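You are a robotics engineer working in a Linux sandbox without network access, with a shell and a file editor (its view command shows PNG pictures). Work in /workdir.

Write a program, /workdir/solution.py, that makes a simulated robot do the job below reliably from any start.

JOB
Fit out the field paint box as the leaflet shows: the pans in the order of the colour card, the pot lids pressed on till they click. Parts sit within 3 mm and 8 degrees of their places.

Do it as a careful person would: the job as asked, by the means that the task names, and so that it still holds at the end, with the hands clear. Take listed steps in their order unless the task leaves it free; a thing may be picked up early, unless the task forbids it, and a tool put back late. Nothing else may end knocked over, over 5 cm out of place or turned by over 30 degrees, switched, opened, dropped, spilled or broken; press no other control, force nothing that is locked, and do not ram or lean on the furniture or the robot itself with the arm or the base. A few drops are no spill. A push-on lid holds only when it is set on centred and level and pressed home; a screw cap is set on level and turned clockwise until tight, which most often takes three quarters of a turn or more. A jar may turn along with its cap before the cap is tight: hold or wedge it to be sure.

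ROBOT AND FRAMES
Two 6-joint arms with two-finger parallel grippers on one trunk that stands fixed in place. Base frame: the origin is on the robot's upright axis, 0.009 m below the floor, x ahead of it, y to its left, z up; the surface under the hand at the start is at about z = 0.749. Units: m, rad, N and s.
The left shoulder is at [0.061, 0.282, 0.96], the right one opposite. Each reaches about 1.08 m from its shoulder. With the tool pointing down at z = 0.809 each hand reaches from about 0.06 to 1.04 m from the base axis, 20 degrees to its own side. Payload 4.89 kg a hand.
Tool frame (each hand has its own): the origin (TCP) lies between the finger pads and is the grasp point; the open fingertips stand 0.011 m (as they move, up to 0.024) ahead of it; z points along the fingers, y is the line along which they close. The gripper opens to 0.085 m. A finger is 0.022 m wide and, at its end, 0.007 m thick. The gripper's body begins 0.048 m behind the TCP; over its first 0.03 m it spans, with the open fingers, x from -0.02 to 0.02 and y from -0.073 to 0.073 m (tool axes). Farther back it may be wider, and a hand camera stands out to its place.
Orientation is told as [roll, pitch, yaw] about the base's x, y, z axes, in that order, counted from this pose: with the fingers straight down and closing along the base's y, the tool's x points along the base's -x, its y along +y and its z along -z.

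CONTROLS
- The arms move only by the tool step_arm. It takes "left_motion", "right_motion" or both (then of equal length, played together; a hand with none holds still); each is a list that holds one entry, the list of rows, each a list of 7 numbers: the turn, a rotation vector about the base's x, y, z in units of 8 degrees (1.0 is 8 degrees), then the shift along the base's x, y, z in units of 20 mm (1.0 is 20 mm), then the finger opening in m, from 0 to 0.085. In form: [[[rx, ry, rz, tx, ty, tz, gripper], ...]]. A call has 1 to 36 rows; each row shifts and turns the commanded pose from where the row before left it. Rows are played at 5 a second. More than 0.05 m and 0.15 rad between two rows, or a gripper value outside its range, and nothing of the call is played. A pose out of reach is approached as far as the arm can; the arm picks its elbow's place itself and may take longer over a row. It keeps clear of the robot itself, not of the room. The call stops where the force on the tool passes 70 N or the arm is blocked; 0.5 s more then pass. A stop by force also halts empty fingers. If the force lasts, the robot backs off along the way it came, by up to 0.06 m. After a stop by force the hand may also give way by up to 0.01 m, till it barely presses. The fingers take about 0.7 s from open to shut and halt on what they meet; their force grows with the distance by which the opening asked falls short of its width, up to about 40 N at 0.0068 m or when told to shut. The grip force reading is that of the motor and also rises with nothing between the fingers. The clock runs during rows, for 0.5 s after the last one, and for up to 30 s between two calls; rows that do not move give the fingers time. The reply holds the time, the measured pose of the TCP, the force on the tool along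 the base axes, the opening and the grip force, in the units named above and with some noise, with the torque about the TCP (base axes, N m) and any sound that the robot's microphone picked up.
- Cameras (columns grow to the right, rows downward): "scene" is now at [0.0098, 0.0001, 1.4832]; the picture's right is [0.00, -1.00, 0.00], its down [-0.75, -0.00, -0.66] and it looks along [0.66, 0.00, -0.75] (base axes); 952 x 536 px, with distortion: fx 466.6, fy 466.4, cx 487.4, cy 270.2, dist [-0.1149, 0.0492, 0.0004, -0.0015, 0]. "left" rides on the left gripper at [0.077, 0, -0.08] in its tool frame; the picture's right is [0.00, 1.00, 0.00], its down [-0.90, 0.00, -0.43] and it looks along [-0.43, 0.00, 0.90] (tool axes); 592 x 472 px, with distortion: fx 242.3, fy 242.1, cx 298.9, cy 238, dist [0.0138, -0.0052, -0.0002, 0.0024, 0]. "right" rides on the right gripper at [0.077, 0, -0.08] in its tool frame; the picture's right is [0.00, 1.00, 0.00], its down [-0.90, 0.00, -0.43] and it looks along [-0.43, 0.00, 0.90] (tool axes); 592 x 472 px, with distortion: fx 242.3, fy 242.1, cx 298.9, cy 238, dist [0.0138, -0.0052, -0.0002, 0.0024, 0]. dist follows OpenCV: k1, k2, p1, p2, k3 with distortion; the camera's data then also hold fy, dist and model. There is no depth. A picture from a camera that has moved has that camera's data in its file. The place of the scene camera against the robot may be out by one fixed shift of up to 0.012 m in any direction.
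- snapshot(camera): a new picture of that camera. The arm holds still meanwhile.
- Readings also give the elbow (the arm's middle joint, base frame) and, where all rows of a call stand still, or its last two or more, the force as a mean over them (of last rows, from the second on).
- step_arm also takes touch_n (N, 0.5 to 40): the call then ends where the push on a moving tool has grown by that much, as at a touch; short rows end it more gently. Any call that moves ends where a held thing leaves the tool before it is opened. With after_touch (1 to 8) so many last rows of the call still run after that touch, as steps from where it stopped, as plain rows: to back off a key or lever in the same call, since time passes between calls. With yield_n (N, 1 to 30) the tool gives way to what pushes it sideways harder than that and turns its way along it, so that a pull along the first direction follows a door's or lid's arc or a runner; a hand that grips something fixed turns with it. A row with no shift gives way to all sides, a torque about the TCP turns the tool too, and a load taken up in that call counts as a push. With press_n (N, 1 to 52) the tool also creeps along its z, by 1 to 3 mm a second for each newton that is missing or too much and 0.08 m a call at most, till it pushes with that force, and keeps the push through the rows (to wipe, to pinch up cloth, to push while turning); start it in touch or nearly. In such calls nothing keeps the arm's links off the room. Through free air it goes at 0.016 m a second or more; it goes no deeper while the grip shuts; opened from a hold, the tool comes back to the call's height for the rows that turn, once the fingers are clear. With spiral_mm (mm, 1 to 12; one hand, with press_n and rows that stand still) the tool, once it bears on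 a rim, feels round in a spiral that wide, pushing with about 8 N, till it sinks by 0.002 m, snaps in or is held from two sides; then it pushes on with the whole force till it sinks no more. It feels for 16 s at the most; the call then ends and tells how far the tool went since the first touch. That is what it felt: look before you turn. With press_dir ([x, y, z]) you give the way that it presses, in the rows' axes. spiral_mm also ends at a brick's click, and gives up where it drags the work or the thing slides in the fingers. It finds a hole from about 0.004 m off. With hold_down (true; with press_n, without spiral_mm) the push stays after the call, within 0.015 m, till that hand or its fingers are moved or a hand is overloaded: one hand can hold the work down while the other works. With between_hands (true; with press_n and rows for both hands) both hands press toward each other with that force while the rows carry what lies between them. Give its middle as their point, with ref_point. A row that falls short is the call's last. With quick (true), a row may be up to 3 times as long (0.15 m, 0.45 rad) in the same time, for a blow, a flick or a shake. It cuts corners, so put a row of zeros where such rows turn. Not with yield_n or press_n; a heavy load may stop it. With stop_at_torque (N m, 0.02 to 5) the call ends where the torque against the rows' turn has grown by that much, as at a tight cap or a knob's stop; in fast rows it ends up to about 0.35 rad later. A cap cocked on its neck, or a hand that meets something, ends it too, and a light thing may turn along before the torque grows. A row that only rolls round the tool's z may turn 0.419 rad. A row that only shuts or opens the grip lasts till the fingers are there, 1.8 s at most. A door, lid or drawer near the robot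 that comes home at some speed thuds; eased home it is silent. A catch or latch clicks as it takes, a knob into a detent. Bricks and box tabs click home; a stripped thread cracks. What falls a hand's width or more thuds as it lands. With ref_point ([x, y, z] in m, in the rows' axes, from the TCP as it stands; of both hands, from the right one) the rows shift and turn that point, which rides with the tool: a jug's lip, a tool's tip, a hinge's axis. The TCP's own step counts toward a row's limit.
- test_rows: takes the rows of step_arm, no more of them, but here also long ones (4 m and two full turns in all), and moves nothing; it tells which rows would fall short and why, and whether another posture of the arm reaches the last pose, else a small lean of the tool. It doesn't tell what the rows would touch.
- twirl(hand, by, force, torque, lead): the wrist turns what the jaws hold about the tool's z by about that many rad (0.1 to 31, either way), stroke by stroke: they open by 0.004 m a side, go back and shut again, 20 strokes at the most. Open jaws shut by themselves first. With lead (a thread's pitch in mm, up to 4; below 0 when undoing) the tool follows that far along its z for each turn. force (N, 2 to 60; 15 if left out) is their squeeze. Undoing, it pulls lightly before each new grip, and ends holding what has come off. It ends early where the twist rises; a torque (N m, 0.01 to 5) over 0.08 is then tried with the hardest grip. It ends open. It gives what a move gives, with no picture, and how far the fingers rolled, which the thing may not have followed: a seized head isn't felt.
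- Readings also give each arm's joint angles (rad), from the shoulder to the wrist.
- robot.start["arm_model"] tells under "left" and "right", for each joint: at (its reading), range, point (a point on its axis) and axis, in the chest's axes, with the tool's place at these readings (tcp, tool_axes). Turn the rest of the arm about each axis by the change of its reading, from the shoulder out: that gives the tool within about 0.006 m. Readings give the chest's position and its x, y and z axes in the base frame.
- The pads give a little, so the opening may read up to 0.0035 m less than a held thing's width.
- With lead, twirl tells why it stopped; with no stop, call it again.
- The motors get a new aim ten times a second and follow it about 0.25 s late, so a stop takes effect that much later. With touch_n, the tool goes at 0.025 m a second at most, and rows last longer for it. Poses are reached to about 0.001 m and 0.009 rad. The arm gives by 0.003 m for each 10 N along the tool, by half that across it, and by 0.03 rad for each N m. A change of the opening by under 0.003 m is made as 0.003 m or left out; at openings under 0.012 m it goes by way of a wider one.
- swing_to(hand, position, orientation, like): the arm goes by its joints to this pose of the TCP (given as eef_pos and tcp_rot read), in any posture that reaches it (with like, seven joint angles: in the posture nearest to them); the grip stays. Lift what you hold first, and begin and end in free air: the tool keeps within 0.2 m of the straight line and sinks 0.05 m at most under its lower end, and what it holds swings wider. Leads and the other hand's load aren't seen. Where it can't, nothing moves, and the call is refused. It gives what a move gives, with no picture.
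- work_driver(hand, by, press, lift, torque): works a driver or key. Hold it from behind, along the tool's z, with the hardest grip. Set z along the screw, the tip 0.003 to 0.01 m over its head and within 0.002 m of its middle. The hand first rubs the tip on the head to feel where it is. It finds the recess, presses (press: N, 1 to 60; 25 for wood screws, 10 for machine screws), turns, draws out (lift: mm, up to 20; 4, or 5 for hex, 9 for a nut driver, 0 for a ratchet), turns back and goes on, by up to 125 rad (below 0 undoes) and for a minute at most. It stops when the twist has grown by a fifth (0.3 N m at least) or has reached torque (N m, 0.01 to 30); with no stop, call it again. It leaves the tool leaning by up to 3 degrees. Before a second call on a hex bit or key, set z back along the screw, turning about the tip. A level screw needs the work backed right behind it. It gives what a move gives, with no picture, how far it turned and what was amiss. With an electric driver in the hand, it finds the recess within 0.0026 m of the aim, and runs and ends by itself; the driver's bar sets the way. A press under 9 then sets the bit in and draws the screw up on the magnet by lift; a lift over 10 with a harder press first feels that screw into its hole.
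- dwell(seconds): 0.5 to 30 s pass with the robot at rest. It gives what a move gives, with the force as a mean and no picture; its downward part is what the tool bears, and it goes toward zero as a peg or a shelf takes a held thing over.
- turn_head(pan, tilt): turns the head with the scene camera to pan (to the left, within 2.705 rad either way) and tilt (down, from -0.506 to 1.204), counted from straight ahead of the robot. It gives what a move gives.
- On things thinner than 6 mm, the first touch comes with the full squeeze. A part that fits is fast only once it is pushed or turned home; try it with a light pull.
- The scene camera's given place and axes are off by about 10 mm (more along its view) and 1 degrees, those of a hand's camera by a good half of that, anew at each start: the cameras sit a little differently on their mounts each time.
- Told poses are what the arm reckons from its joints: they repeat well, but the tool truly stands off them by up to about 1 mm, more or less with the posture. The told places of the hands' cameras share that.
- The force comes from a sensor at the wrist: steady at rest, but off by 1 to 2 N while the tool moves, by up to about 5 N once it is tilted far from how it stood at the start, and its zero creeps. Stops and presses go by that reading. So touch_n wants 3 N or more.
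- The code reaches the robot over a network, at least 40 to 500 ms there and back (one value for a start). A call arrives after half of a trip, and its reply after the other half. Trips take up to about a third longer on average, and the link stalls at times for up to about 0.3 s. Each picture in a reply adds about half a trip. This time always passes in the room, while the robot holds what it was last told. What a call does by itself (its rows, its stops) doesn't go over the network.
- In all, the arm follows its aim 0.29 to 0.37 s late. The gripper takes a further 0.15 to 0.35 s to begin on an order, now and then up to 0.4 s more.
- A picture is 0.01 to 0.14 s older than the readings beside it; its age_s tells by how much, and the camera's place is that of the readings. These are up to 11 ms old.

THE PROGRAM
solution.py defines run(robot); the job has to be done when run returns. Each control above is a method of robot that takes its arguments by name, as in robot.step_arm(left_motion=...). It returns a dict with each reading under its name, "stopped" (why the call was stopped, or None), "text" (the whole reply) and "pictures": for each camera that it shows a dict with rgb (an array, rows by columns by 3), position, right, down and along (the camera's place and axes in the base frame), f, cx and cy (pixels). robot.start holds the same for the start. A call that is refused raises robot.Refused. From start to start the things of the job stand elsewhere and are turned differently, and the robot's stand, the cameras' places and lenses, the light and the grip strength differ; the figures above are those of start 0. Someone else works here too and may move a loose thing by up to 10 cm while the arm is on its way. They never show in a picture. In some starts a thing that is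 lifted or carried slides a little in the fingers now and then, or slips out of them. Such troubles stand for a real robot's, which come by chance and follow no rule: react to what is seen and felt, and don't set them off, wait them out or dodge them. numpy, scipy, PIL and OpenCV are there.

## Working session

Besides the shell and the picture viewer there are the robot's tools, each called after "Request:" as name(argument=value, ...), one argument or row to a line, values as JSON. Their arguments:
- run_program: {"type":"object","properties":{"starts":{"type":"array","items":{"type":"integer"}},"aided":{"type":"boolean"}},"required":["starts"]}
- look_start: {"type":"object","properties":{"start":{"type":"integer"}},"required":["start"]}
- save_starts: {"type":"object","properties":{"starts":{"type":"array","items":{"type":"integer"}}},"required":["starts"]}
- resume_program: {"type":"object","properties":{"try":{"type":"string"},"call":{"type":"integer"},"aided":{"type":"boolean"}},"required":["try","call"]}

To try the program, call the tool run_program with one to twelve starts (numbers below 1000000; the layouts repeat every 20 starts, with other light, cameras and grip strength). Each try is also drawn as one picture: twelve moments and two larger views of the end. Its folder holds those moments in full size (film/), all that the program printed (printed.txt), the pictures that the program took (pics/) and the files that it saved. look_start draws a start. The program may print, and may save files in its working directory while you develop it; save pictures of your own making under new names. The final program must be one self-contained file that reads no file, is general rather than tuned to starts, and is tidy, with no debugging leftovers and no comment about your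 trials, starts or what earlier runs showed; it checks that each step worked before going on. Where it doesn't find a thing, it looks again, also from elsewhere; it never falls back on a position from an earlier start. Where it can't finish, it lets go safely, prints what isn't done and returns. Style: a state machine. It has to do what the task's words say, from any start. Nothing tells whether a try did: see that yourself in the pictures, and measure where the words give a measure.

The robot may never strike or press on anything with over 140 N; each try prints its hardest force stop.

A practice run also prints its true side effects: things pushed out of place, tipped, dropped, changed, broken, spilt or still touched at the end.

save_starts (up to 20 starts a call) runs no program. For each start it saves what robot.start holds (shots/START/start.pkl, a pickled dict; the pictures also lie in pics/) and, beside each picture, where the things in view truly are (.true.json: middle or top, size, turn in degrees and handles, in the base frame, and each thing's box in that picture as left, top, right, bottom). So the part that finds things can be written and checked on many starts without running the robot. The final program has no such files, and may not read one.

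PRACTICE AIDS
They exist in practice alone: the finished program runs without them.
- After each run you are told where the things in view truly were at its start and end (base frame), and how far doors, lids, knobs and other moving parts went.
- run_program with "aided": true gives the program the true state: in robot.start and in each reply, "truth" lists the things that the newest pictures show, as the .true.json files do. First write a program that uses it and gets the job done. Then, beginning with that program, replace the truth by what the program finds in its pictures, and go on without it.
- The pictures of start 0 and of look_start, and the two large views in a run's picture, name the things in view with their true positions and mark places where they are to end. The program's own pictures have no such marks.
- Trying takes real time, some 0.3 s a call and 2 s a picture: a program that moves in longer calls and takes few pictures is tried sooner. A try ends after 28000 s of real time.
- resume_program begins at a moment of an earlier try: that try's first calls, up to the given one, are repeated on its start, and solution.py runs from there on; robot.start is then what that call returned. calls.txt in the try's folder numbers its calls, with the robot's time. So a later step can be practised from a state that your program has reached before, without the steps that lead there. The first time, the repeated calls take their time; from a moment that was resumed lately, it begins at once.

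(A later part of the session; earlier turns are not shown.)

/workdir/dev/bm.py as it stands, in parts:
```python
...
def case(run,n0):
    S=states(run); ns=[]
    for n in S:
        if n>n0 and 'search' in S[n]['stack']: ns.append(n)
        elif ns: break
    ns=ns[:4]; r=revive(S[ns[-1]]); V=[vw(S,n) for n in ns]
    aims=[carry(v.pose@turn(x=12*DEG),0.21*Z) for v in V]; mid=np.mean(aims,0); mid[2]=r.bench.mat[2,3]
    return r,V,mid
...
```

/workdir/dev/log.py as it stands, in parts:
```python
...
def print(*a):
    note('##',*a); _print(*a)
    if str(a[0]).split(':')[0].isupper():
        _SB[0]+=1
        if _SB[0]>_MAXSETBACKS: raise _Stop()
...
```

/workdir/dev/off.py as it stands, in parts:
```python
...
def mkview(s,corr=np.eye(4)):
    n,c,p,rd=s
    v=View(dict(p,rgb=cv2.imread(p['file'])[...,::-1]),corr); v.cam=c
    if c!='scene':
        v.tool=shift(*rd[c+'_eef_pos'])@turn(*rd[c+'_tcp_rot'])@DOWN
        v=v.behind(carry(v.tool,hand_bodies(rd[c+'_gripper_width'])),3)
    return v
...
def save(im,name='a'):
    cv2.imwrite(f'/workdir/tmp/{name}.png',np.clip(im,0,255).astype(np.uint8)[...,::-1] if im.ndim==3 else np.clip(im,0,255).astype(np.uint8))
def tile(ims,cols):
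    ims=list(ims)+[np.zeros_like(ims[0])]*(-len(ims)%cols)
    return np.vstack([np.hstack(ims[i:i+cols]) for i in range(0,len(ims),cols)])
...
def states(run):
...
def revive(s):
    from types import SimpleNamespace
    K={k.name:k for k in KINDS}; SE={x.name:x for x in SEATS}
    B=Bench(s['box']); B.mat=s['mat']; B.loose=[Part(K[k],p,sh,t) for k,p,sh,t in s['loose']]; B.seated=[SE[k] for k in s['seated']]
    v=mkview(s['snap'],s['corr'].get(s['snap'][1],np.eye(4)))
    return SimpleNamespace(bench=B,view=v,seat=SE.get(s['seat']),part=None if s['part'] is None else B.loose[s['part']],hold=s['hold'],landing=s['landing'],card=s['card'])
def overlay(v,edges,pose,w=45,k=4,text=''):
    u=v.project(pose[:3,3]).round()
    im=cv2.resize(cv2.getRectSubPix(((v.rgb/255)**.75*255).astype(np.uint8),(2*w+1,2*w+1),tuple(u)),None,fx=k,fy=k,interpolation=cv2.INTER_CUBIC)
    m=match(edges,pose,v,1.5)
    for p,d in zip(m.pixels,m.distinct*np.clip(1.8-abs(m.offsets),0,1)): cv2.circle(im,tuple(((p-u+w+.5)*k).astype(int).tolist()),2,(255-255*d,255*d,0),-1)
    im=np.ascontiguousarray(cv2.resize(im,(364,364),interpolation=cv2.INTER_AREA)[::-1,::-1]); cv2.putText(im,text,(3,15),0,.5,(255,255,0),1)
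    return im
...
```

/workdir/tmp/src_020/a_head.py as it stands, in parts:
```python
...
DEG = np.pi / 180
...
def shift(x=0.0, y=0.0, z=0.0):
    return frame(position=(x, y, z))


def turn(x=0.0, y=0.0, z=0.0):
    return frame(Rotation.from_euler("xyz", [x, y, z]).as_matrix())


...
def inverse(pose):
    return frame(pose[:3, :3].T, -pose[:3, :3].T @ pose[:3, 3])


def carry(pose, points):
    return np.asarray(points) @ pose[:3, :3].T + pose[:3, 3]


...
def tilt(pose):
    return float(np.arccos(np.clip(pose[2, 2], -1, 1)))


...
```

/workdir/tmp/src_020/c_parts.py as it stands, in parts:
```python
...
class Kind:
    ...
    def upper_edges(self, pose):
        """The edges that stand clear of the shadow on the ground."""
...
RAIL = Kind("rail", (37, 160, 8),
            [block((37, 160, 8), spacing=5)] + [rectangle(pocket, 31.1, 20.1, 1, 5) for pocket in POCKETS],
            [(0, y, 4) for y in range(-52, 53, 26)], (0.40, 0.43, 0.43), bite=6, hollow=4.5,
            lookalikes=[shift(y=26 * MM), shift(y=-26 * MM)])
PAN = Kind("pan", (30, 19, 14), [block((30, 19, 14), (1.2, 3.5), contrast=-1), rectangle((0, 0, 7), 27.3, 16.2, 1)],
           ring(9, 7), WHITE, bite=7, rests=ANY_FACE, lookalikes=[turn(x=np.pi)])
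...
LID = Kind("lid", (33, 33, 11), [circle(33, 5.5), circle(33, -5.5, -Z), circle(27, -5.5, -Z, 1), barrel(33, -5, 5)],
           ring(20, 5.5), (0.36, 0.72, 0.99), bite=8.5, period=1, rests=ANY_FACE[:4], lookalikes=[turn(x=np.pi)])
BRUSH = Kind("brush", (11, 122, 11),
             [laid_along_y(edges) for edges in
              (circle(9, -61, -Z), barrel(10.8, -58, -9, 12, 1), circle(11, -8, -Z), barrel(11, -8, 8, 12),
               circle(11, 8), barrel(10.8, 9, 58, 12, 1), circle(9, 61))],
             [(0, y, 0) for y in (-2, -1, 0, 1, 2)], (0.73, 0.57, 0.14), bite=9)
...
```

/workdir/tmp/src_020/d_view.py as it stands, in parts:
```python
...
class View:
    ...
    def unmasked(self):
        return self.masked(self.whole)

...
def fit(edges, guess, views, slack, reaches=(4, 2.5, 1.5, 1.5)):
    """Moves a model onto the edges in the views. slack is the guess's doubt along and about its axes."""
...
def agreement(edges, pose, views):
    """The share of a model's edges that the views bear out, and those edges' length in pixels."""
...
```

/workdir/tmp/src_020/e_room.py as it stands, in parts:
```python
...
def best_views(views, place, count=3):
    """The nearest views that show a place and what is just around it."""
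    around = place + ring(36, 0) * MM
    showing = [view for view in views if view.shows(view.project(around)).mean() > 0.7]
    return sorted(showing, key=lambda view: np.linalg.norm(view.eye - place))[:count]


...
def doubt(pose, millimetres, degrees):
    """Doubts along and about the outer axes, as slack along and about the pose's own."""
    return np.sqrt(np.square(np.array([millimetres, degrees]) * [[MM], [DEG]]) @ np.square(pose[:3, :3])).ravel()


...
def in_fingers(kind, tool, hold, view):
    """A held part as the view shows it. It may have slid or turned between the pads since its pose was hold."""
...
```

Request:
run_program(
  starts=[21,23,27,33,38,39],
)

```text
start 21: the program ran to its end; ended at 1426 s after 851 calls; force stops 0; side effects: none; picture: runs/020_start21/film.png
truly, at the start (base frame, m): pan rail middle [0.662, 0.306, 0.75], turned 38.0 degrees; pan rail middle [0.706, -0.349, 0.75], turned -98.0 degrees; yellow watercolour pan middle [0.517, -0.272, 0.753], turned -112.0 degrees; orange watercolour pan middle [0.473, 0.317, 0.753], turned -172.0 degrees; red watercolour pan middle [0.36, -0.289, 0.744], turned -71.0 degrees; pink watercolour pan middle [0.471, 0.138, 0.753], turned 159.0 degrees; purple watercolour pan middle [0.4, 0.008, 0.744], turned 119.0 degrees; blue watercolour pan middle [0.445, -0.429, 0.753], turned 77.0 degrees; teal watercolour pan middle [0.56, 0.352, 0.753], turned 95.0 degrees; green watercolour pan middle [0.39, -0.41, 0.751], turned 130.0 degrees; beige watercolour pan middle [0.558, 0.285, 0.753], turned -89.0 degrees; brown watercolour pan middle [0.385, -0.133, 0.744], turned 161.0 degrees; grey watercolour pan middle [0.421, -0.325, 0.753], turned -29.0 degrees;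 black watercolour pan middle [0.397, 0.077, 0.744], turned -30.0 degrees; water pot middle [0.628, 0.137, 0.76], turned -102.0 degrees; water pot middle [0.625, -0.452, 0.76], turned 87.0 degrees
truly, at the end (base frame, m): pan rail middle [0.577, -0.02, 0.756], turned 85.0 degrees; pan rail middle [0.517, -0.014, 0.756], turned -95.0 degrees; yellow watercolour pan middle [0.584, 0.045, 0.762], turned -95.0 degrees; orange watercolour pan middle [0.581, 0.019, 0.762], turned -95.0 degrees; red watercolour pan middle [0.578, -0.006, 0.762], turned 85.0 degrees; pink watercolour pan middle [0.576, -0.033, 0.762], turned -95.0 degrees; purple watercolour pan middle [0.573, -0.058, 0.762], turned -95.0 degrees; blue watercolour pan middle [0.572, -0.085, 0.762], turned 85.0 degrees; teal watercolour pan middle [0.523, 0.051, 0.762], turned -95.0 degrees; green watercolour pan middle [0.52, 0.025, 0.762], turned -95.0 degrees; beige watercolour pan middle [0.518, -0.001, 0.762], turned 85.0 degrees; brown watercolour pan middle [0.515, -0.027, 0.762], turned -95.0 degrees; grey watercolour pan middle [0.513, -0.053, 0.762], turned 85.0 degrees; black watercolour pan middle [0.511, -0.079, 0.762], turned 85.0 degrees; water pot middle [0.565, -0.149, 0.766], turned 85.0 degrees; water pot middle [0.504, -0.144, 0.766], turned 174.0 degrees
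PICK: the fingers did not close on the rail
INSERT: dropped on purpose
INSERT: the pan 1 of the card does not go in
INSERT: dropped on purpose
INSERT: the right arm stopped in row 22 (right hand): the held thing left the tool; the commanded pose is now the measured one
INSERT: dropped on purpose
INSERT: dropped on purpose
INSERT: dropped on purpose
The paint box is fitted out.
real 1509 cpu 328

start 23: the program ran to its end; ended at 2031 s after 1500 calls; force stops 0; side effects: none; picture: runs/020_start23/film.png
truly, at the start (base frame, m): pan rail middle [0.537, 0.436, 0.748], turned -171.0 degrees; pan rail middle [0.63, -0.225, 0.748], turned -86.0 degrees; yellow watercolour pan middle [0.327, -0.273, 0.742], turned 29.0 degrees; orange watercolour pan middle [0.387, 0.308, 0.751], turned 152.0 degrees; red watercolour pan middle [0.301, -0.047, 0.742], turned -69.0 degrees; pink watercolour pan middle [0.283, 0.142, 0.742], turned 146.0 degrees; purple watercolour pan middle [0.31, 0.364, 0.751], turned -79.0 degrees; blue watercolour pan middle [0.313, -0.133, 0.742], turned 15.0 degrees; teal watercolour pan middle [0.454, 0.232, 0.751], turned -83.0 degrees; green watercolour pan middle [0.479, -0.261, 0.751], turned -97.0 degrees; beige watercolour pan middle [0.367, 0.393, 0.751], turned 135.0 degrees; brown watercolour pan middle [0.553, -0.392, 0.748], turned -174.0 degrees; grey watercolour pan middle [0.411, -0.273, 0.751], turned -69.0 degrees; black watercolour pan middle [0.264, 0.336, 0.742], turned 69.0 degrees; water pot middle [0.575, 0.317, 0.758], turned -133.0 degrees; water pot middle [0.72, -0.247, 0.758], turned 137.0 degrees
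truly, at the end (base frame, m): pan rail middle [0.537, 0.436, 0.748], turned -171.0 degrees; pan rail middle [0.543, -0.054, 0.77], turned 25.0 degrees; yellow watercolour pan middle [0.327, -0.273, 0.742], turned 29.0 degrees; orange watercolour pan middle [0.387, 0.308, 0.751], turned 152.0 degrees; red watercolour pan middle [0.301, -0.047, 0.742], turned -69.0 degrees; pink watercolour pan middle [0.283, 0.142, 0.742], turned 146.0 degrees; purple watercolour pan middle [0.31, 0.364, 0.751], turned -79.0 degrees; blue watercolour pan middle [0.313, -0.133, 0.742], turned 15.0 degrees; teal watercolour pan middle [0.454, 0.232, 0.751], turned -83.0 degrees; green watercolour pan middle [0.479, -0.261, 0.751], turned -97.0 degrees; beige watercolour pan middle [0.367, 0.393, 0.751], turned 135.0 degrees; brown watercolour pan middle [0.553, -0.392, 0.748], turned -173.0 degrees; grey watercolour pan middle [0.411, -0.273, 0.751], turned -69.0 degrees; black watercolour pan middle [0.264, 0.336, 0.742], turned 69.0 degrees; water pot middle [0.575, 0.317, 0.758], turned -133.0 degrees; water pot middle [0.72, -0.247, 0.758], turned 137.0 degrees
INSERT: dropped on purpose
PLAN: no hand can take the rail
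PLAN: no hand can take the rail
PLAN: no hand can take the rail
PLAN: no hand can take the rail
cut
real 6097 cpu 4685

start 27: the program ran to its end; ended at 1373 s after 649 calls; force stops 0; side effects: none; picture: runs/020_start27/film.png
truly, at the start (base frame, m): pan rail middle [0.698, 0.419, 0.746], turned 7.0 degrees; pan rail middle [0.826, -0.223, 0.746], turned -178.0 degrees; yellow watercolour pan middle [0.481, -0.189, 0.74], turned 134.0 degrees; orange watercolour pan middle [0.486, 0.269, 0.749], turned 86.0 degrees; red watercolour pan middle [0.688, -0.349, 0.749], turned 24.0 degrees; pink watercolour pan middle [0.461, 0.15, 0.742], turned 38.0 degrees; purple watercolour pan middle [0.511, 0.407, 0.749], turned 154.0 degrees; blue watercolour pan middle [0.558, -0.168, 0.749], turned 93.0 degrees; teal watercolour pan middle [0.469, 0.068, 0.74], turned 99.0 degrees; green watercolour pan middle [0.597, -0.239, 0.749], turned -38.0 degrees; beige watercolour pan middle [0.578, 0.405, 0.749], turned -54.0 degrees; brown watercolour pan middle [0.443, 0.111, 0.74], turned 111.0 degrees; grey watercolour pan middle [0.626, -0.33, 0.749], turned -149.0 degrees; black watercolour pan middle [0.454, 0.321, 0.745], turned 73.0 degrees; water pot middle [0.731, 0.292, 0.756], turned 155.0 degrees; water pot middle [0.855, -0.154, 0.756], turned 170.0 degrees
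truly, at the end (base frame, m): pan rail middle [0.581, 0.065, 0.752], turned 97.0 degrees; pan rail middle [0.641, 0.073, 0.752], turned -83.0 degrees; yellow watercolour pan middle [0.634, 0.137, 0.758], turned 96.0 degrees; orange watercolour pan middle [0.637, 0.111, 0.758], turned 97.0 degrees; red watercolour pan middle [0.64, 0.085, 0.758], turned 97.0 degrees; pink watercolour pan middle [0.643, 0.06, 0.758], turned -83.0 degrees; purple watercolour pan middle [0.646, 0.034, 0.758], turned -83.0 degrees; blue watercolour pan middle [0.649, 0.008, 0.758], turned -84.0 degrees; teal watercolour pan middle [0.573, 0.13, 0.758], turned -83.0 degrees; green watercolour pan middle [0.576, 0.105, 0.758], turned 97.0 degrees; beige watercolour pan middle [0.579, 0.078, 0.758], turned 97.0 degrees; brown watercolour pan middle [0.582, 0.053, 0.758], turned -83.0 degrees; grey watercolour pan middle [0.585, 0.027, 0.758], turned -83.0 degrees; black watercolour pan middle [0.588, 0.001, 0.758], turned 97.0 degrees; water pot middle [0.595, -0.064, 0.762], turned 7.0 degrees; water pot middle [0.656, -0.057, 0.762], turned -83.0 degrees
INSERT: dropped on purpose
INSERT: dropped on purpose
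INSERT: dropped on purpose
PICK: the pot is not where it was
The paint box is fitted out.
real 1149 cpu 147

start 33: the program ran to its end; ended at 1559 s after 886 calls; force stops 0; side effects: none; picture: runs/020_start33/film.png
truly, at the start (base frame, m): pan rail middle [0.87, 0.189, 0.746], turned 166.0 degrees; pan rail middle [0.794, -0.454, 0.746], turned 138.0 degrees; yellow watercolour pan middle [0.471, -0.271, 0.74], turned 138.0 degrees; orange watercolour pan middle [0.553, 0.271, 0.749], turned 22.0 degrees; red watercolour pan middle [0.493, -0.195, 0.74], turned 71.0 degrees; pink watercolour pan middle [0.5, 0.122, 0.74], turned 157.0 degrees; purple watercolour pan middle [0.606, 0.249, 0.749], turned 98.0 degrees; blue watercolour pan middle [0.475, -0.419, 0.74], turned -155.0 degrees; teal watercolour pan middle [0.466, -0.11, 0.74], turned 177.0 degrees; green watercolour pan middle [0.638, -0.376, 0.749], turned 87.0 degrees; beige watercolour pan middle [0.681, 0.32, 0.743], turned 95.0 degrees; brown watercolour pan middle [0.524, -0.297, 0.749], turned -127.0 degrees; grey watercolour pan middle [0.589, -0.427, 0.749], turned 24.0 degrees; black watercolour pan middle [0.49, 0.059, 0.74], turned 137.0 degrees; water pot middle [0.727, 0.16, 0.756], turned -137.0 degrees; water pot middle [0.727, -0.293, 0.756], turned -159.0 degrees
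truly, at the end (base frame, m): pan rail middle [0.671, -0.08, 0.752], turned -93.0 degrees; pan rail middle [0.61, -0.077, 0.752], turned -93.0 degrees; yellow watercolour pan middle [0.675, -0.014, 0.758], turned -93.0 degrees; orange watercolour pan middle [0.673, -0.041, 0.758], turned 87.0 degrees; red watercolour pan middle [0.672, -0.067, 0.758], turned 87.0 degrees; pink watercolour pan middle [0.671, -0.093, 0.758], turned -93.0 degrees; purple watercolour pan middle [0.669, -0.119, 0.758], turned -93.0 degrees; blue watercolour pan middle [0.668, -0.144, 0.758], turned -93.0 degrees; teal watercolour pan middle [0.614, -0.012, 0.758], turned -93.0 degrees; green watercolour pan middle [0.612, -0.038, 0.758], turned 87.0 degrees; beige watercolour pan middle [0.611, -0.064, 0.758], turned -93.0 degrees; brown watercolour pan middle [0.61, -0.09, 0.758], turned -93.0 degrees; grey watercolour pan middle [0.608, -0.116, 0.758], turned 87.0 degrees; black watercolour pan middle [0.607, -0.142, 0.758], turned -93.0 degrees; water pot middle [0.604, -0.207, 0.762], turned -93.0 degrees; water pot middle [0.664, -0.21, 0.762], turned -2.0 degrees
SET_ASIDE: dropped on purpose
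INSERT: dropped on purpose
PICK: the fingers did not close on the pan
INSERT: dropped on purpose
INSERT: dropped on purpose
INSERT: dropped on purpose
PICK: the fingers met something on their way to the brush
PICK: the fingers met something on their way to the brush
PICK: the fingers met something on their way to the brush
PICK: the fingers met something on their way to the brush
PICK: the fingers met something on their way to the brush
PICK: the fingers met something on their way to the brush
PICK: the fingers met something on their way to the brush
INSERT: dropped on purpose
Not done: brush
real 1943 cpu 626

start 38: the program ran to its end; ended at 2282 s after 1250 calls; force stops 0; side effects: paints lid0 is still touched; picture: runs/020_start38/film.png
truly, at the start (base frame, m): pan rail middle [0.609, 0.286, 0.755], turned 5.0 degrees; pan rail middle [0.651, -0.152, 0.755], turned -87.0 degrees; yellow watercolour pan middle [0.441, -0.361, 0.749], turned -83.0 degrees; orange watercolour pan middle [0.377, 0.416, 0.758], turned -38.0 degrees; red watercolour pan middle [0.346, -0.047, 0.749], turned -9.0 degrees; pink watercolour pan middle [0.432, 0.254, 0.758], turned -136.0 degrees; purple watercolour pan middle [0.287, 0.445, 0.749], turned 121.0 degrees; blue watercolour pan middle [0.329, 0.05, 0.749], turned 5.0 degrees; teal watercolour pan middle [0.298, 0.267, 0.749], turned -32.0 degrees; green watercolour pan middle [0.535, -0.208, 0.758], turned -20.0 degrees; beige watercolour pan middle [0.319, 0.16, 0.749], turned 179.0 degrees; brown watercolour pan middle [0.373, -0.098, 0.752], turned -22.0 degrees; grey watercolour pan middle [0.416, -0.275, 0.758], turned -38.0 degrees; black watercolour pan middle [0.326, 0.348, 0.754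], turned -61.0 degrees; water pot middle [0.691, 0.386, 0.765], turned -53.0 degrees; water pot middle [0.702, -0.058, 0.765], turned -166.0 degrees
truly, at the end (base frame, m): pan rail middle [0.51, 0.141, 0.761], turned 97.0 degrees; pan rail middle [0.45, 0.133, 0.761], turned 97.0 degrees; yellow watercolour pan middle [0.502, 0.205, 0.767], turned 97.0 degrees; orange watercolour pan middle [0.505, 0.179, 0.767], turned 97.0 degrees; red watercolour pan middle [0.509, 0.154, 0.767], turned 97.0 degrees; pink watercolour pan middle [0.512, 0.128, 0.767], turned -83.0 degrees; purple watercolour pan middle [0.515, 0.103, 0.767], turned 97.0 degrees; blue watercolour pan middle [0.518, 0.077, 0.767], turned 97.0 degrees; teal watercolour pan middle [0.442, 0.198, 0.767], turned 97.0 degrees; green watercolour pan middle [0.445, 0.172, 0.767], turned 97.0 degrees; beige watercolour pan middle [0.448, 0.146, 0.767], turned -83.0 degrees; brown watercolour pan middle [0.452, 0.12, 0.767], turned 97.0 degrees; grey watercolour pan middle [0.455, 0.094, 0.767], turned 97.0 degrees; black watercolour pan middle [0.458, 0.068, 0.767], turned 97.0 degrees; water pot middle [0.465, 0.004, 0.771], turned 98.0 degrees; water pot middle [0.526, 0.012, 0.771], turned -83.0 degrees
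PLAN: no hand can take the rail
INSERT: dropped on purpose
SET_ASIDE: the pan did not stay as it was put down
SET_ASIDE: the pan did not stay as it was put down
INSERT: the box is not where it was
INSERT: dropped on purpose
INSERT: dropped on purpose
INSERT: dropped on purpose
INSERT: dropped on purpose
PICK: the fingers met something on their way to the brush
PICK: the fingers met something on their way to the brush
PICK: the fingers met something on their way to the brush
PICK: the fingers met something on their way to the brush
PICK: the fingers met something on their way to the brush
PICK: the fingers met something on their way to the brush
PICK: the fingers met something on their way to the brush
PICK: the fingers met something on their way to the brush
PICK: the fingers met something on their way to the brush
PICK: the fingers met something on their way to the brush
PICK: the fingers met something on their way to the brush
PICK: the fingers met something on their way to the brush
PICK: the fingers met something on their way to the brush
PICK: the fingers met something on their way to the brush
cut
real 2569 cpu 959

start 39: the program ran to its end; ended at 1443 s after 882 calls; force stops 0; side effects: none; picture: runs/020_start39/film.png
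truly, at the start (base frame, m): pan rail middle [0.595, 0.113, 0.747], turned -66.0 degrees; pan rail middle [0.651, -0.395, 0.747], turned -77.0 degrees; yellow watercolour pan middle [0.393, -0.36, 0.75], turned -106.0 degrees; orange watercolour pan middle [0.382, 0.058, 0.75], turned 34.0 degrees; red watercolour pan middle [0.329, -0.318, 0.741], turned -76.0 degrees; pink watercolour pan middle [0.353, 0.175, 0.741], turned -110.0 degrees; purple watercolour pan middle [0.487, 0.044, 0.75], turned -168.0 degrees; blue watercolour pan middle [0.32, -0.206, 0.741], turned -160.0 degrees; teal watercolour pan middle [0.378, 0.259, 0.745], turned 130.0 degrees; green watercolour pan middle [0.337, -0.369, 0.746], turned 85.0 degrees; beige watercolour pan middle [0.46, 0.284, 0.75], turned -42.0 degrees; brown watercolour pan middle [0.301, -0.269, 0.741], turned 155.0 degrees; grey watercolour pan middle [0.52, -0.475, 0.75], turned 172.0 degrees; black watercolour pan middle [0.308, -0.091, 0.741], turned -146.0 degrees; water pot middle [0.729, 0.149, 0.757], turned 73.0 degrees; water pot middle [0.539, -0.293, 0.757], turned -2.0 degrees
truly, at the end (base frame, m): pan rail middle [0.518, -0.069, 0.753], turned 89.0 degrees; pan rail middle [0.457, -0.067, 0.753], turned 89.0 degrees; yellow watercolour pan middle [0.519, -0.004, 0.759], turned -91.0 degrees; orange watercolour pan middle [0.519, -0.03, 0.759], turned 89.0 degrees; red watercolour pan middle [0.518, -0.056, 0.759], turned 89.0 degrees; pink watercolour pan middle [0.518, -0.082, 0.759], turned 89.0 degrees; purple watercolour pan middle [0.518, -0.108, 0.759], turned 89.0 degrees; blue watercolour pan middle [0.456, -0.106, 0.759], turned -91.0 degrees; teal watercolour pan middle [0.459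, -0.003, 0.759], turned -91.0 degrees; green watercolour pan middle [0.458, -0.029, 0.759], turned -91.0 degrees; beige watercolour pan middle [0.457, -0.055, 0.759], turned 89.0 degrees; brown watercolour pan middle [0.457, -0.081, 0.759], turned -91.0 degrees; grey watercolour pan middle [0.517, -0.134, 0.759], turned -91.0 degrees; black watercolour pan middle [0.456, -0.132, 0.759], turned -91.0 degrees; water pot middle [0.455, -0.197, 0.763], turned 179.0 degrees; water pot middle [0.516, -0.198, 0.763], turned 89.0 degrees
INSERT: dropped on purpose
INSERT: dropped on purpose
INSERT: dropped on purpose
PICK: the pan is not where it was
INSERT: the box is not where it was
INSERT: dropped on purpose
INSERT: dropped on purpose
The paint box is fitted out.
real 1651 cpu 481
```

```bash
cd /workdir; for d in runs/020_start*; do echo $d; grep -E "##|FAULT|found|forgot" $d/notes.txt | awk '$1>75' | cut -c1-110; done
```

```text
runs/020_start21
77 ## PICK: the fingers did not close on the rail
90 found rail 0.93 [160.40 334.20 -2.11] 0.00
100 FAULT drop rail
100 ## INSERT: dropped on purpose
114 found rail 0.98 [90.97 149.58 23.48] 10.05
174 ## INSERT: the pan 1 of the card does not go in
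219 FAULT drop pan
219 ## INSERT: dropped on purpose
233 found pan 0.99 [-31.90 240.68 0.80] 0.00
256 ## INSERT: the right arm stopped in row 22 (right hand): the held thing left the tool; the commanded pose 
271 found pan 0.99 [42.38 43.24 14.99] 0.00
339 FAULT drop pan
339 ## INSERT: dropped on purpose
353 found pan 1.00 [-12.40 193.91 1.08] 0.00
481 FAULT drop pot
481 ## INSERT: dropped on purpose
496 found pot 0.91 [56.16 -5.96 30.94] 0.00
534 FAULT drop lid
534 ## INSERT: dropped on purpose
696 found lid 0.95 [52.70 -130.73 17.37] 135.34
851 ## The paint box is fitted out.
851 ## real 1509 cpu 328
runs/020_start23
80 FAULT drop rail
80 ## INSERT: dropped on purpose
353 found rail 0.77 [312.84 -8.77 -1.22] 42.23
393 ## PLAN: no hand can take the rail
666 found rail 0.77 [314.08 -0.80 -2.27] 42.17
706 ## PLAN: no hand can take the rail
979 found rail 0.76 [314.34 12.78 -1.52] 42.29
1020 ## PLAN: no hand can take the rail
1292 found rail 0.77 [312.54 -11.57 -0.96] 42.40
1332 ## PLAN: no hand can take the rail
1501 ## cut
1501 ## real 6097 cpu 4685
runs/020_start27
80 FAULT drop rail
80 ## INSERT: dropped on purpose
94 found rail 0.92 [110.83 -100.88 16.50] 10.94
196 FAULT drop pan
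196 ## INSERT: dropped on purpose
211 found pan 0.93 [17.59 36.53 8.89] 90.00
475 FAULT drop pot
475 ## INSERT: dropped on purpose
490 found pot 0.88 [128.78 -39.54 17.13] 171.28
494 ## PICK: the pot is not where it was
508 found pot 0.80 [15.52 -6.83 20.24] 48.75
649 ## The paint box is fitted out.
649 ## real 1149 cpu 147
runs/020_start33
147 FAULT drop pan
147 ## SET_ASIDE: dropped on purpose
161 found pan 0.96 [-2.59 361.38 3.63] 90.00
336 FAULT drop pan
336 ## INSERT: dropped on purpose
351 found pan 1.00 [-15.61 46.43 12.66] 8.58
400 ## PICK: the fingers did not close on the pan
413 found pan 1.00 [16.41 -231.38 1.48] 0.00
446 FAULT box pushed -10.39
457 FAULT drop pot
457 ## INSERT: dropped on purpose
471 found pot 0.85 [48.70 -98.81 18.55] 17.90
538 FAULT drop lid
538 ## INSERT: dropped on purpose
553 found lid 0.98 [-18.11 -94.57 30.21] 14.75
584 FAULT drop brush
584 ## INSERT: dropped on purpose
598 found brush 0.89 [-42.59 -12.27 5.67] 0.00
602 ## PICK: the fingers met something on their way to the brush
615 found brush 0.90 [-42.77 -12.32 4.99] 0.00
619 ## PICK: the fingers met something on their way to the brush
632 found brush 0.90 [-42.64 -12.34 5.94] 0.00
636 ## PICK: the fingers met something on their way to the brush
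649 found brush 0.89 [-42.86 -12.19 4.66] 0.00
654 ## PICK: the fingers met something on their way to the brush
667 found brush 0.89 [-42.92 -12.17 5.15] 0.00
671 ## PICK: the fingers met something on their way to the brush
684 found brush 0.91 [-42.74 -12.15 5.10] 0.00
688 ## PICK: the fingers met something on their way to the brush
701 found brush 0.90 [-42.74 -12.36 5.15] 0.00
705 ## PICK: the fingers met something on their way to the brush
718 found brush 0.90 [-42.94 -12.33 5.28] 0.00
729 FAULT drop eraser
729 ## INSERT: dropped on purpose
820 found eraser 0.84 [-27.22 -61.04 13.86] 26.41
886 ## Not done: brush
886 ## real 1943 cpu 626
runs/020_start38
88 ## PLAN: no hand can take the rail
175 found rail 0.87 [155.28 -260.06 -2.48] 0.00
185 FAULT drop rail
185 ## INSERT: dropped on purpose
199 found rail 0.94 [5.97 -4.88 11.52] 0.00
302 ## SET_ASIDE: the pan did not stay as it was put down
315 found pan 0.98 [151.97 -286.96 1.27] 180.00
340 ## SET_ASIDE: the pan did not stay as it was put down
353 found pan 0.94 [125.14 -339.72 3.88] 90.00
540 FAULT box pushed 15.09
577 ## INSERT: the box is not where it was
744 FAULT drop pan
744 ## INSERT: dropped on purpose
758 found pan 0.93 [-31.42 109.57 14.93] 0.00
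813 FAULT drop pan
813 ## INSERT: dropped on purpose
828 found pan 0.97 [-15.53 20.95 10.64] 0.00
914 FAULT drop pot
914 ## INSERT: dropped on purpose
929 found pot 0.86 [46.46 -21.50 30.88] 0.00
997 FAULT drop brush
997 ## INSERT: dropped on purpose
1011 found brush 0.88 [-40.87 -86.33 19.39] 4.37
1016 ## PICK: the fingers met something on their way to the brush
1029 found brush 0.88 [-41.28 -86.10 19.72] 4.46
1034 ## PICK: the fingers met something on their way to the brush
1047 found brush 0.89 [-41.24 -86.14 19.74] 4.41
1052 ## PICK: the fingers met something on their way to the brush
1065 found brush 0.89 [-41.15 -85.99 19.73] 4.14
1070 ## PICK: the fingers met something on their way to the brush
1083 found brush 0.89 [-41.19 -86.11 19.60] 4.33
1088 ## PICK: the fingers met something on their way to the brush
1101 found brush 0.88 [-41.22 -86.09 19.57] 4.71
1106 ## PICK: the fingers met something on their way to the brush
1119 found brush 0.88 [-41.21 -86.22 19.28] 4.44
1124 ## PICK: the fingers met something on their way to the brush
1137 found brush 0.89 [-41.15 -86.23 19.60] 4.38
1142 ## PICK: the fingers met something on their way to the brush
1155 found brush 0.88 [-41.22 -86.19 19.90] 4.46
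1160 ## PICK: the fingers met something on their way to the brush
1173 found brush 0.89 [-41.22 -85.97 19.43] 4.20
1178 ## PICK: the fingers met something on their way to the brush
1191 found brush 0.89 [-41.31 -86.07 19.38] 4.47
1196 ## PICK: the fingers met something on their way to the brush
1209 found brush 0.90 [-41.26 -86.16 19.53] 4.20
1214 ## PICK: the fingers met something on their way to the brush
1227 found brush 0.89 [-41.30 -86.14 19.35] 4.52
1232 ## PICK: the fingers met something on their way to the brush
1245 found brush 0.88 [-41.26 -86.15 19.92] 4.59
1250 ## PICK: the fingers met something on their way to the brush
1250 ## cut
1250 ## real 2569 cpu 959
runs/020_start39
96 FAULT drop rail
96 ## INSERT: dropped on purpose
111 found rail 0.96 [2.90 6.08 9.90] 3.38
181 FAULT drop pan
181 ## INSERT: dropped on purpose
195 found pan 1.00 [8.72 79.98 12.34] 28.07
269 FAULT drop pan
269 ## INSERT: dropped on purpose
283 found pan 0.98 [50.98 53.87 24.31] 0.00
320 ## PICK: the pan is not where it was
333 found pan 0.91 [-117.50 373.46 -5.01] 35.90
452 FAULT box pushed 27.38
461 ## INSERT: the box is not where it was
658 FAULT drop lid
658 ## INSERT: dropped on purpose
672 found lid 1.00 [44.81 -179.83 -0.21] 180.00
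786 FAULT drop brush
786 ## INSERT: dropped on purpose
800 found brush 0.92 [-51.17 -90.94 18.82] 4.10
882 ## The paint box is fitted out.
882 ## real 1651 cpu 481
```

```bash
cd /workdir; grep -h FAULTS runs/020_start*/notes.txt; awk '$1<=180' runs/020_start38/notes.txt | grep -v " found p" | cut -c1-120 | head -50; echo; awk '$1>=275 && $1<=385' runs/020_start38/notes.txt | grep -v -E " box " | cut -c1-120; echo; awk '$1>=70 && $1<=100' runs/020_start21/notes.txt | grep -v " found p"| cut -c1-120;  awk '$1>=392 && $1<=420' runs/020_start33/notes.txt | cut -c1-120
```

```text
70 FAULTS -1 None pan 1 of the card
70 FAULTS -1 None None
70 FAULTS -1 None None
72 FAULTS 14 None None
70 FAULTS 6 None pan 12 of the card
70 FAULTS 12 [10 5] None
18 calibrated [467.99 89.25 756.51] 6.35
36 calibrated [467.95 89.46 756.54] 6.23
36 box 0.98 16013.17 [0.17 -0.15 0.25]
36 found rail 0.98 [265.83 28.94 -1.55] 42.22
36 found lid 0.98 [138.09 384.49 -1.77] 0.00
36 found rail 0.84 [161.17 179.45 -2.30] 0.00
36 found eraser 0.93 [178.14 296.46 1.24] 0.00
52 calibrated [468.64 89.13 756.60] 6.50
70 calibrated [468.59 89.59 756.60] 6.22
70 box 1.00 15562.09 [0.09 0.05 0.16]
70 found lid 1.00 [82.14 -261.98 -1.89] 0.00
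70 found brush 0.90 [9.78 -354.84 -0.42] 0.00
70 FAULTS 6 None pan 12 of the card
70 way 0.00 0.00 False
72 plan far rail left yaw 5.09 lean 0.00  0
74 pre 0.84 [-0.07 0.13 -0.37] 0.03
76 gripped -0.10 18.20 [-0.40 0.40 0.70] [-0.22 -0.26 -0.21]
80 in hand 0.90 [0.18 -0.48 0.02 0.00 0.08 -0.34]
80 box 0.99 2843.94 [-0.29 0.11 -0.20]
82 lowered [0.00 -0.08 0.02] [-0.10 0.10 0.90] True
85 box 0.99 3041.64 [-0.31 0.06 -0.14]
85 sits far rail 1 0.88 [0.02 -0.05 -0.70 -0.18 -0.33 -0.09]
85 way 56.81 56.81 False
86 way 58.68 56.81 False
88 way 61.52 56.81 0.00
88 way 61.54 56.81 0.00
88 way 61.54 56.81 0.00
88 way 61.83 56.81 0.00
88 way 61.86 56.81 0.00
88 way 61.86 56.81 0.00
88 way 65.32 56.81 0.00
88 way 65.34 56.81 0.00
88 way 65.34 56.81 0.00
88 way 65.58 56.81 0.00
88 way 65.61 56.81 0.00
88 way 65.61 56.81 0.00
88 ## PLAN: no hand can take the rail
102 box 0.99 7622.61 [-0.75 -0.57 -0.45]
138 box 0.98 10614.52 [-0.41 -0.34 0.04]
175 box 0.99 8498.89 [0.00 -0.01 0.13]
175 found rail 0.87 [155.28 -260.06 -2.48] 0.00
175 way 0.39 0.39 False
176 plan near rail right yaw -86.77 lean 0.00  0
178 pre 0.91 [0.01 -0.09 0.06] 0.17
180 gripped 0.20 18.10 [0.20 0.40 -0.10] [0.46 0.32 -0.04]

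277 top 0.96 7.54
277 way 7.28 2.34 0.00
279 plan None right yaw 89.94 lean 55.00 aside 0
281 pre 0.81 [0.27 1.53 0.00] 0.54
283 gripped 0.00 18.90 [-0.30 1.10 0.70] [0.60 0.67 -0.79]
286 in hand 0.89 [0.33 0.01 4.27 -0.01 21.57 0.00]
288 lowered [-0.00 0.56 1.53] [2.30 0.70 -2.40] True
302 aside 0.30 [-1.56 -0.59 -0.54]
302 ## SET_ASIDE: the pan did not stay as it was put down
315 found pan 0.98 [151.97 -286.96 1.27] 180.00
315 way 15.81 0.77 90.00
317 plan None right yaw -0.16 lean 35.00 aside 0
319 pre 0.95 [-0.42 0.64 0.03] 0.28
321 gripped 0.00 18.40 [1.90 0.30 -1.70] [0.31 -0.30 0.06]
324 in hand 0.99 [0.68 -0.25 4.49 -0.13 21.79 -0.04]
326 lowered [0.40 0.23 -0.92] [0.40 0.30 0.30] True
340 aside 0.28 [0.57 1.45 -0.03]
340 ## SET_ASIDE: the pan did not stay as it was put down
353 found pan 0.94 [125.14 -339.72 3.88] 90.00
359 top 0.97 0.39
359 way 7.29 2.34 0.00
359 way 7.30 2.34 0.00
359 way 7.32 2.34 0.00
359 way 7.38 2.34 0.00
359 way 7.44 2.34 0.00
359 way 7.48 2.34 0.00
359 way 13.21 0.44 90.00
361 plan None right yaw 89.84 lean 0.00 aside 1
363 pre 0.95 [-0.07 -0.41 0.00] 0.07
365 gripped 0.00 18.40 [-0.10 0.00 -0.40] [0.58 0.20 -0.59]
368 in hand 0.61 [-0.64 0.06 -0.00 -0.00 0.00 0.06]
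370 lowered [0.17 -0.22 0.39] [0.20 0.60 0.20] True
384 aside 0.92 [0.56 -0.89 0.29]

70 calibrated [528.92 -48.61 751.65] -5.29
70 box 0.99 15103.09 [0.08 -0.11 0.17]
70 found rail 0.92 [204.08 -282.34 -2.27] 0.00
70 found lid 1.00 [82.15 -262.37 -1.64] 0.00
70 found brush 0.93 [10.17 -355.43 -0.59] 0.00
70 FAULTS -1 None pan 1 of the card
70 way 0.01 0.01 False
72 plan far rail left yaw 37.65 lean 0.00  0
74 pre 0.91 [0.06 0.08 -0.09] 0.10
76 gripped -4.20 0.10 [0.40 0.20 -0.70] [0.38 0.15 -0.08]
77 ## PICK: the fingers did not close on the rail
90 box 0.92 747.32 [-0.14 0.16 0.08]
90 found rail 0.93 [160.40 334.20 -2.11] 0.00
90 way 0.02 0.02 False
91 plan far rail left yaw 38.69 lean 0.00  0
93 pre 0.90 [-0.28 -0.19 -0.21] 0.15
95 gripped -0.30 17.60 [0.70 0.50 0.10] [0.64 0.21 -0.69]
100 FAULT drop rail
100 ## INSERT: dropped on purpose
394 box 0.99 2284.62 [0.33 0.02 0.10]
394 sits pan 10 of the card 1 0.98 [0.43 0.16 0.20 0.51 0.03 0.05]
394 way 0.00 0.00 False
395 plan pan 11 of the card right yaw 24.46 lean 0.00  0
397 pre 1.00 [0.21 -0.12 0.02] 0.08
399 gripped -4.00 0.00 [1.40 -1.00 0.20] [-0.01 0.17 -0.86]
400 ## PICK: the fingers did not close on the pan
413 box 1.00 940.77 [0.29 -0.16 -0.00]
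413 found pan 1.00 [16.41 -231.38 1.48] 0.00
413 way 0.00 0.00 False
414 plan pan 11 of the card right yaw 21.26 lean 0.00  0
416 pre 1.00 [-0.10 0.34 -0.00] 0.20
418 gripped 0.10 17.60 [0.80 -0.70 0.40] [0.25 -0.18 0.07]
```

```bash
cd /workdir/dev && cat v.py c.py s.py
```

```text
"""v.py run call call ... : show the snapshots taken at (or just before) these calls; z = zoom on fingers"""
from off import *
run=sys.argv[1]; S=snaps(run); ims=[]; zoom='z' in sys.argv
for a in sys.argv[2:]:
    if a=='z': continue
    s=[s for s in S if s[0]<=int(a)][-1]; im=cv2.imread(s[2]['file'])[::-1,::-1,::-1]
    if zoom: im=cv2.resize(im[110:268,195:393],(592,472),interpolation=cv2.INTER_CUBIC)
    im=cv2.resize(np.ascontiguousarray(im),(592,472)); cv2.putText(im,f'{s[0]} {s[1]}',(5,20),0,.7,(255,255,0),2); ims.append(im)
save(tile(ims,min(3,len(ims))))
"""c.py run a-b ... : calls in brief"""
from off import *
L=readlog(sys.argv[1])
for r in sys.argv[2:]:
    a,b=map(int,r.split('-'))
    for n in range(a,min(b+1,len(L))):
        name,kw,rep=L[n]
        h=next((k[:-7] for k in kw if k.endswith('_motion')),None)
        if name=='step_arm' and isinstance(rep,dict):
            rows=np.array(kw[h+'_motion'][0])
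            print(n,h[0],len(rows),'d',rows[:,3:6].sum(0)*20,'op',round(rows[-1,6]*1000,1),{k:v for k,v in kw.items() if 'motion' not in k},'t',rep['t'],'pos',np.array(rep[h+'_eef_pos'])*1000,'rot',(np.array(rep[h+'_tcp_rot'])/DEG).round(1),'F',rep[h+'_contact_force'],'w',round(rep[h+'_gripper_width']*1000,1),rep[h+'_gripper_force'],(rep['stopped'] or '').split(';')[0][11:],[l for l in rep['text'].split('\n') if l.startswith('heard')] or '')
        else: print(n,name,rep if isinstance(rep,str) else rep['text'][:100] if name=='test_rows' else '')
"""s.py runprefix : anomalies and stats; also tmp/a.png with the end views"""
import sys,glob,re,numpy as np,collections,cv2,os
np.set_printoptions(suppress=True,linewidth=170,precision=2)
ST=collections.defaultdict(list); ims=[]
for d in sorted(glob.glob(f'/workdir/runs/{sys.argv[1]}*')):
    print('==',d.split('/')[-1]); kind=None; last=None
    for l in open(d+'/notes.txt'):
        l=l.rstrip(); w=l.split()
        if len(w)<2 or not w[0].isdigit(): continue
        v=[float(x) for x in re.findall(r'-?\d+\.\d+',l)]; k=w[1]; odd=True
        if k=='plan':
            kind=next((x for x in ('lid','pan','rail','pot','brush','eraser') if x in w),'other'); odd='aside' in w or v[0]>3 or v[2]>1; aside='aside' in w
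        elif k=='found': odd=int(w[0])>75 or v[0]<(0.88 if w[2] not in('pot','brush') else 0.8) or v[4]>1
        elif k=='calibrated': odd=int(w[0])>75
        elif k=='pre': odd=v[0]<0.7 or max(map(abs,v[1:4]))>1.3; ST['pre '+kind].append(v)
        elif k=='gripped': odd=abs(v[0])>1.1 or v[1]<12 or max(map(abs,v[2:5]))>4.5 or max(map(abs,v[5:]))>1.7
        elif k=='in': odd=v[0]<0.68 or max(map(abs,v[1:4]))>1.6 or abs(v[5])>1.5; ST['in '+kind].append(v)
        elif k=='box': odd=v[0]<0.75 or max(map(abs,v[2:]))>1.3
        elif k=='lowered':
            odd=max(map(abs,v[:2]))>1.3 or not -2<v[2]<(3.5 if kind=='lid' else 1.5)
            if not aside: ST['low '+kind].append(v[:3])
        elif k=='sits':
            kk=next(x for x in ('lid','pan','rail','pot','brush','eraser') if x in w); nv=int(re.search(r' (\d) \d\.\d\d ',l)[1])
            odd=v[0]<0.7 or max(map(abs,v[1:4]))>1.5 or max(map(abs,v[4:]))>3.5; ST[f'sits{min(nv,2)} '+kk].append(v)
        elif k=='lid': odd=False; ST['lid touch'].append(v[:3])
        elif k=='press':
            odd=False
            if 'True' in l: ST['click'].append([float(w[2])]+v)
        if odd: print('  ',l.split('; the comm')[0][:170])
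    p=sorted(glob.glob(d+'/pics/*.png'),key=lambda p:int(os.path.basename(p).split('_')[0]))[-4]
    im=np.ascontiguousarray(cv2.imread(p)[::-1,::-1]); im=cv2.resize(im[150:,60:540],None,fx=1.3,fy=1.3,interpolation=cv2.INTER_CUBIC); cv2.putText(im,d.split('/')[-1],(5,20),0,.7,(0,255,255),2); ims.append(im)
if 'stats' in sys.argv:
    for k in sorted(ST): a=np.array(ST[k]); print(k,len(a),'mean',a.mean(0),'sd',a.std(0),'min0',a[:,0].min())
c=min(3,len(ims)) if len(ims)!=4 else 2; ims+=[ims[0]*0]*(-len(ims)%c)
cv2.imwrite('/workdir/tmp/a.png',np.vstack([np.hstack(ims[i:i+c]) for i in range(0,len(ims),c)]))
```

```bash
cd /workdir/dev && export OMP_NUM_THREADS=1 && cat > t3.py <<'E'
from bm import *
import off
S=states('020_start38'); r=revive(S[74]); fake=[p for p in r.bench.loose if p.kind is RAIL and tilt(p.pose)>0.5][0]
V=[mkview(S[n]['snap'],S[74]['corr']['left']) for n in S if n<=36]
ims=[overlay(v,RAIL.upper_edges(fake.pose),fake.pose,w=130,text='fake') for v in best_views(V,fake.place,4)[:2]]
for n in (286,324):
    r=revive(S[n]); v=r.view; tool=mkview(S[n]['snap']).tool
    seen=in_fingers(PAN,tool,r.hold,v); e=PAN.edges
    base=fit(e,tool@r.hold,[v.unmasked()],doubt(r.hold,(0.3, 0.3, 0.03), (0.1, 0.1, 0.5)),(1.5,1.5))
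    ims+=[overlay(v.unmasked(),e,base,w=80,text='%d %.2f'%(n,agreement(e,base,[v.unmasked()])[0])),overlay(v.unmasked(),e,seen.pose,w=80,text='%.2f'%seen.share)]
r,V,mid=case('020_start23',80); p=shift(0.543,-0.054,0.77)@turn(z=(25-90)*DEG); print(carry(inverse(r.bench.box),p[:3,3]),carry(inverse(r.bench.box),mid))
ims+=[overlay(v,RAIL.edges[:1],p,w=130,text='23') for v in V[1:3]]
for run,n in (('020_start33',601),('020_start38',1015)):
    S=states(run); n=max(k for k in S if k<=n); r=revive(S[n]); ims.append(overlay(r.view,BRUSH.edges,r.part.pose,w=130,text=run))
r,V,mid=case('020_start21',534); ims.append(overlay(V[1],LID.edges[:1],r.bench.box@shift(.0527,-.1307,.017),w=60,text='21 lid')); print(carry(inverse(r.bench.box),mid))
r,V,mid=case('020_start33',729); ims.append(overlay(V[1],LID.edges[:1],r.bench.box@shift(-.027,-.061,.014),w=60,text='33 eraser')); print(carry(inverse(r.bench.box),mid))
save(tile(ims,4))
E
python3 t3.py; cd ..; awk '$1>=598 && $1<=660' runs/020_start33/notes.txt | grep -E "way|plan|touch" | cut -c1-120;  awk '$1>=1011 && $1<=1075' runs/020_start38/notes.txt | grep -E "way|plan|touch" | cut -c1-120
```

```text
[ 0.09 -0.08  0.02] [ 0.09 -0.08 -0.01]
[ 0.05 -0.12 -0.01]
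[-0.03 -0.06 -0.01]
598 way 61.57 61.57 False
599 plan brush right yaw 84.21 lean 0.00  0
602 touched 11.87
602 ## PICK: the fingers met something on their way to the brush
615 way 58.11 58.11 False
616 plan brush right yaw -95.77 lean 0.00  0
619 touched 12.44
619 ## PICK: the fingers met something on their way to the brush
632 way 66.49 63.49 False
633 plan brush right yaw 84.26 lean 0.00  0
636 touched 11.79
636 ## PICK: the fingers met something on their way to the brush
649 way 65.61 60.32 0.00
651 plan brush right yaw 84.27 lean 35.00 aside 0
654 touched 15.87
654 ## PICK: the fingers met something on their way to the brush
1011 way 56.35 48.71 0.00
1013 plan brush right yaw -110.32 lean 39.37 aside 0
1016 touched 10.29
1016 ## PICK: the fingers met something on their way to the brush
1029 way 57.69 53.31 0.00
1031 plan brush right yaw 69.97 lean 24.46 aside 0
1034 touched 11.29
1034 ## PICK: the fingers met something on their way to the brush
1047 way 58.27 43.61 0.00
1049 plan brush right yaw -110.05 lean 49.41 aside 0
1052 touched 6.32
1052 ## PICK: the fingers met something on their way to the brush
1065 way 58.54 54.18 0.00
1067 plan brush right yaw -109.99 lean 24.14 aside 0
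1070 touched 11.46
1070 ## PICK: the fingers met something on their way to the brush
```

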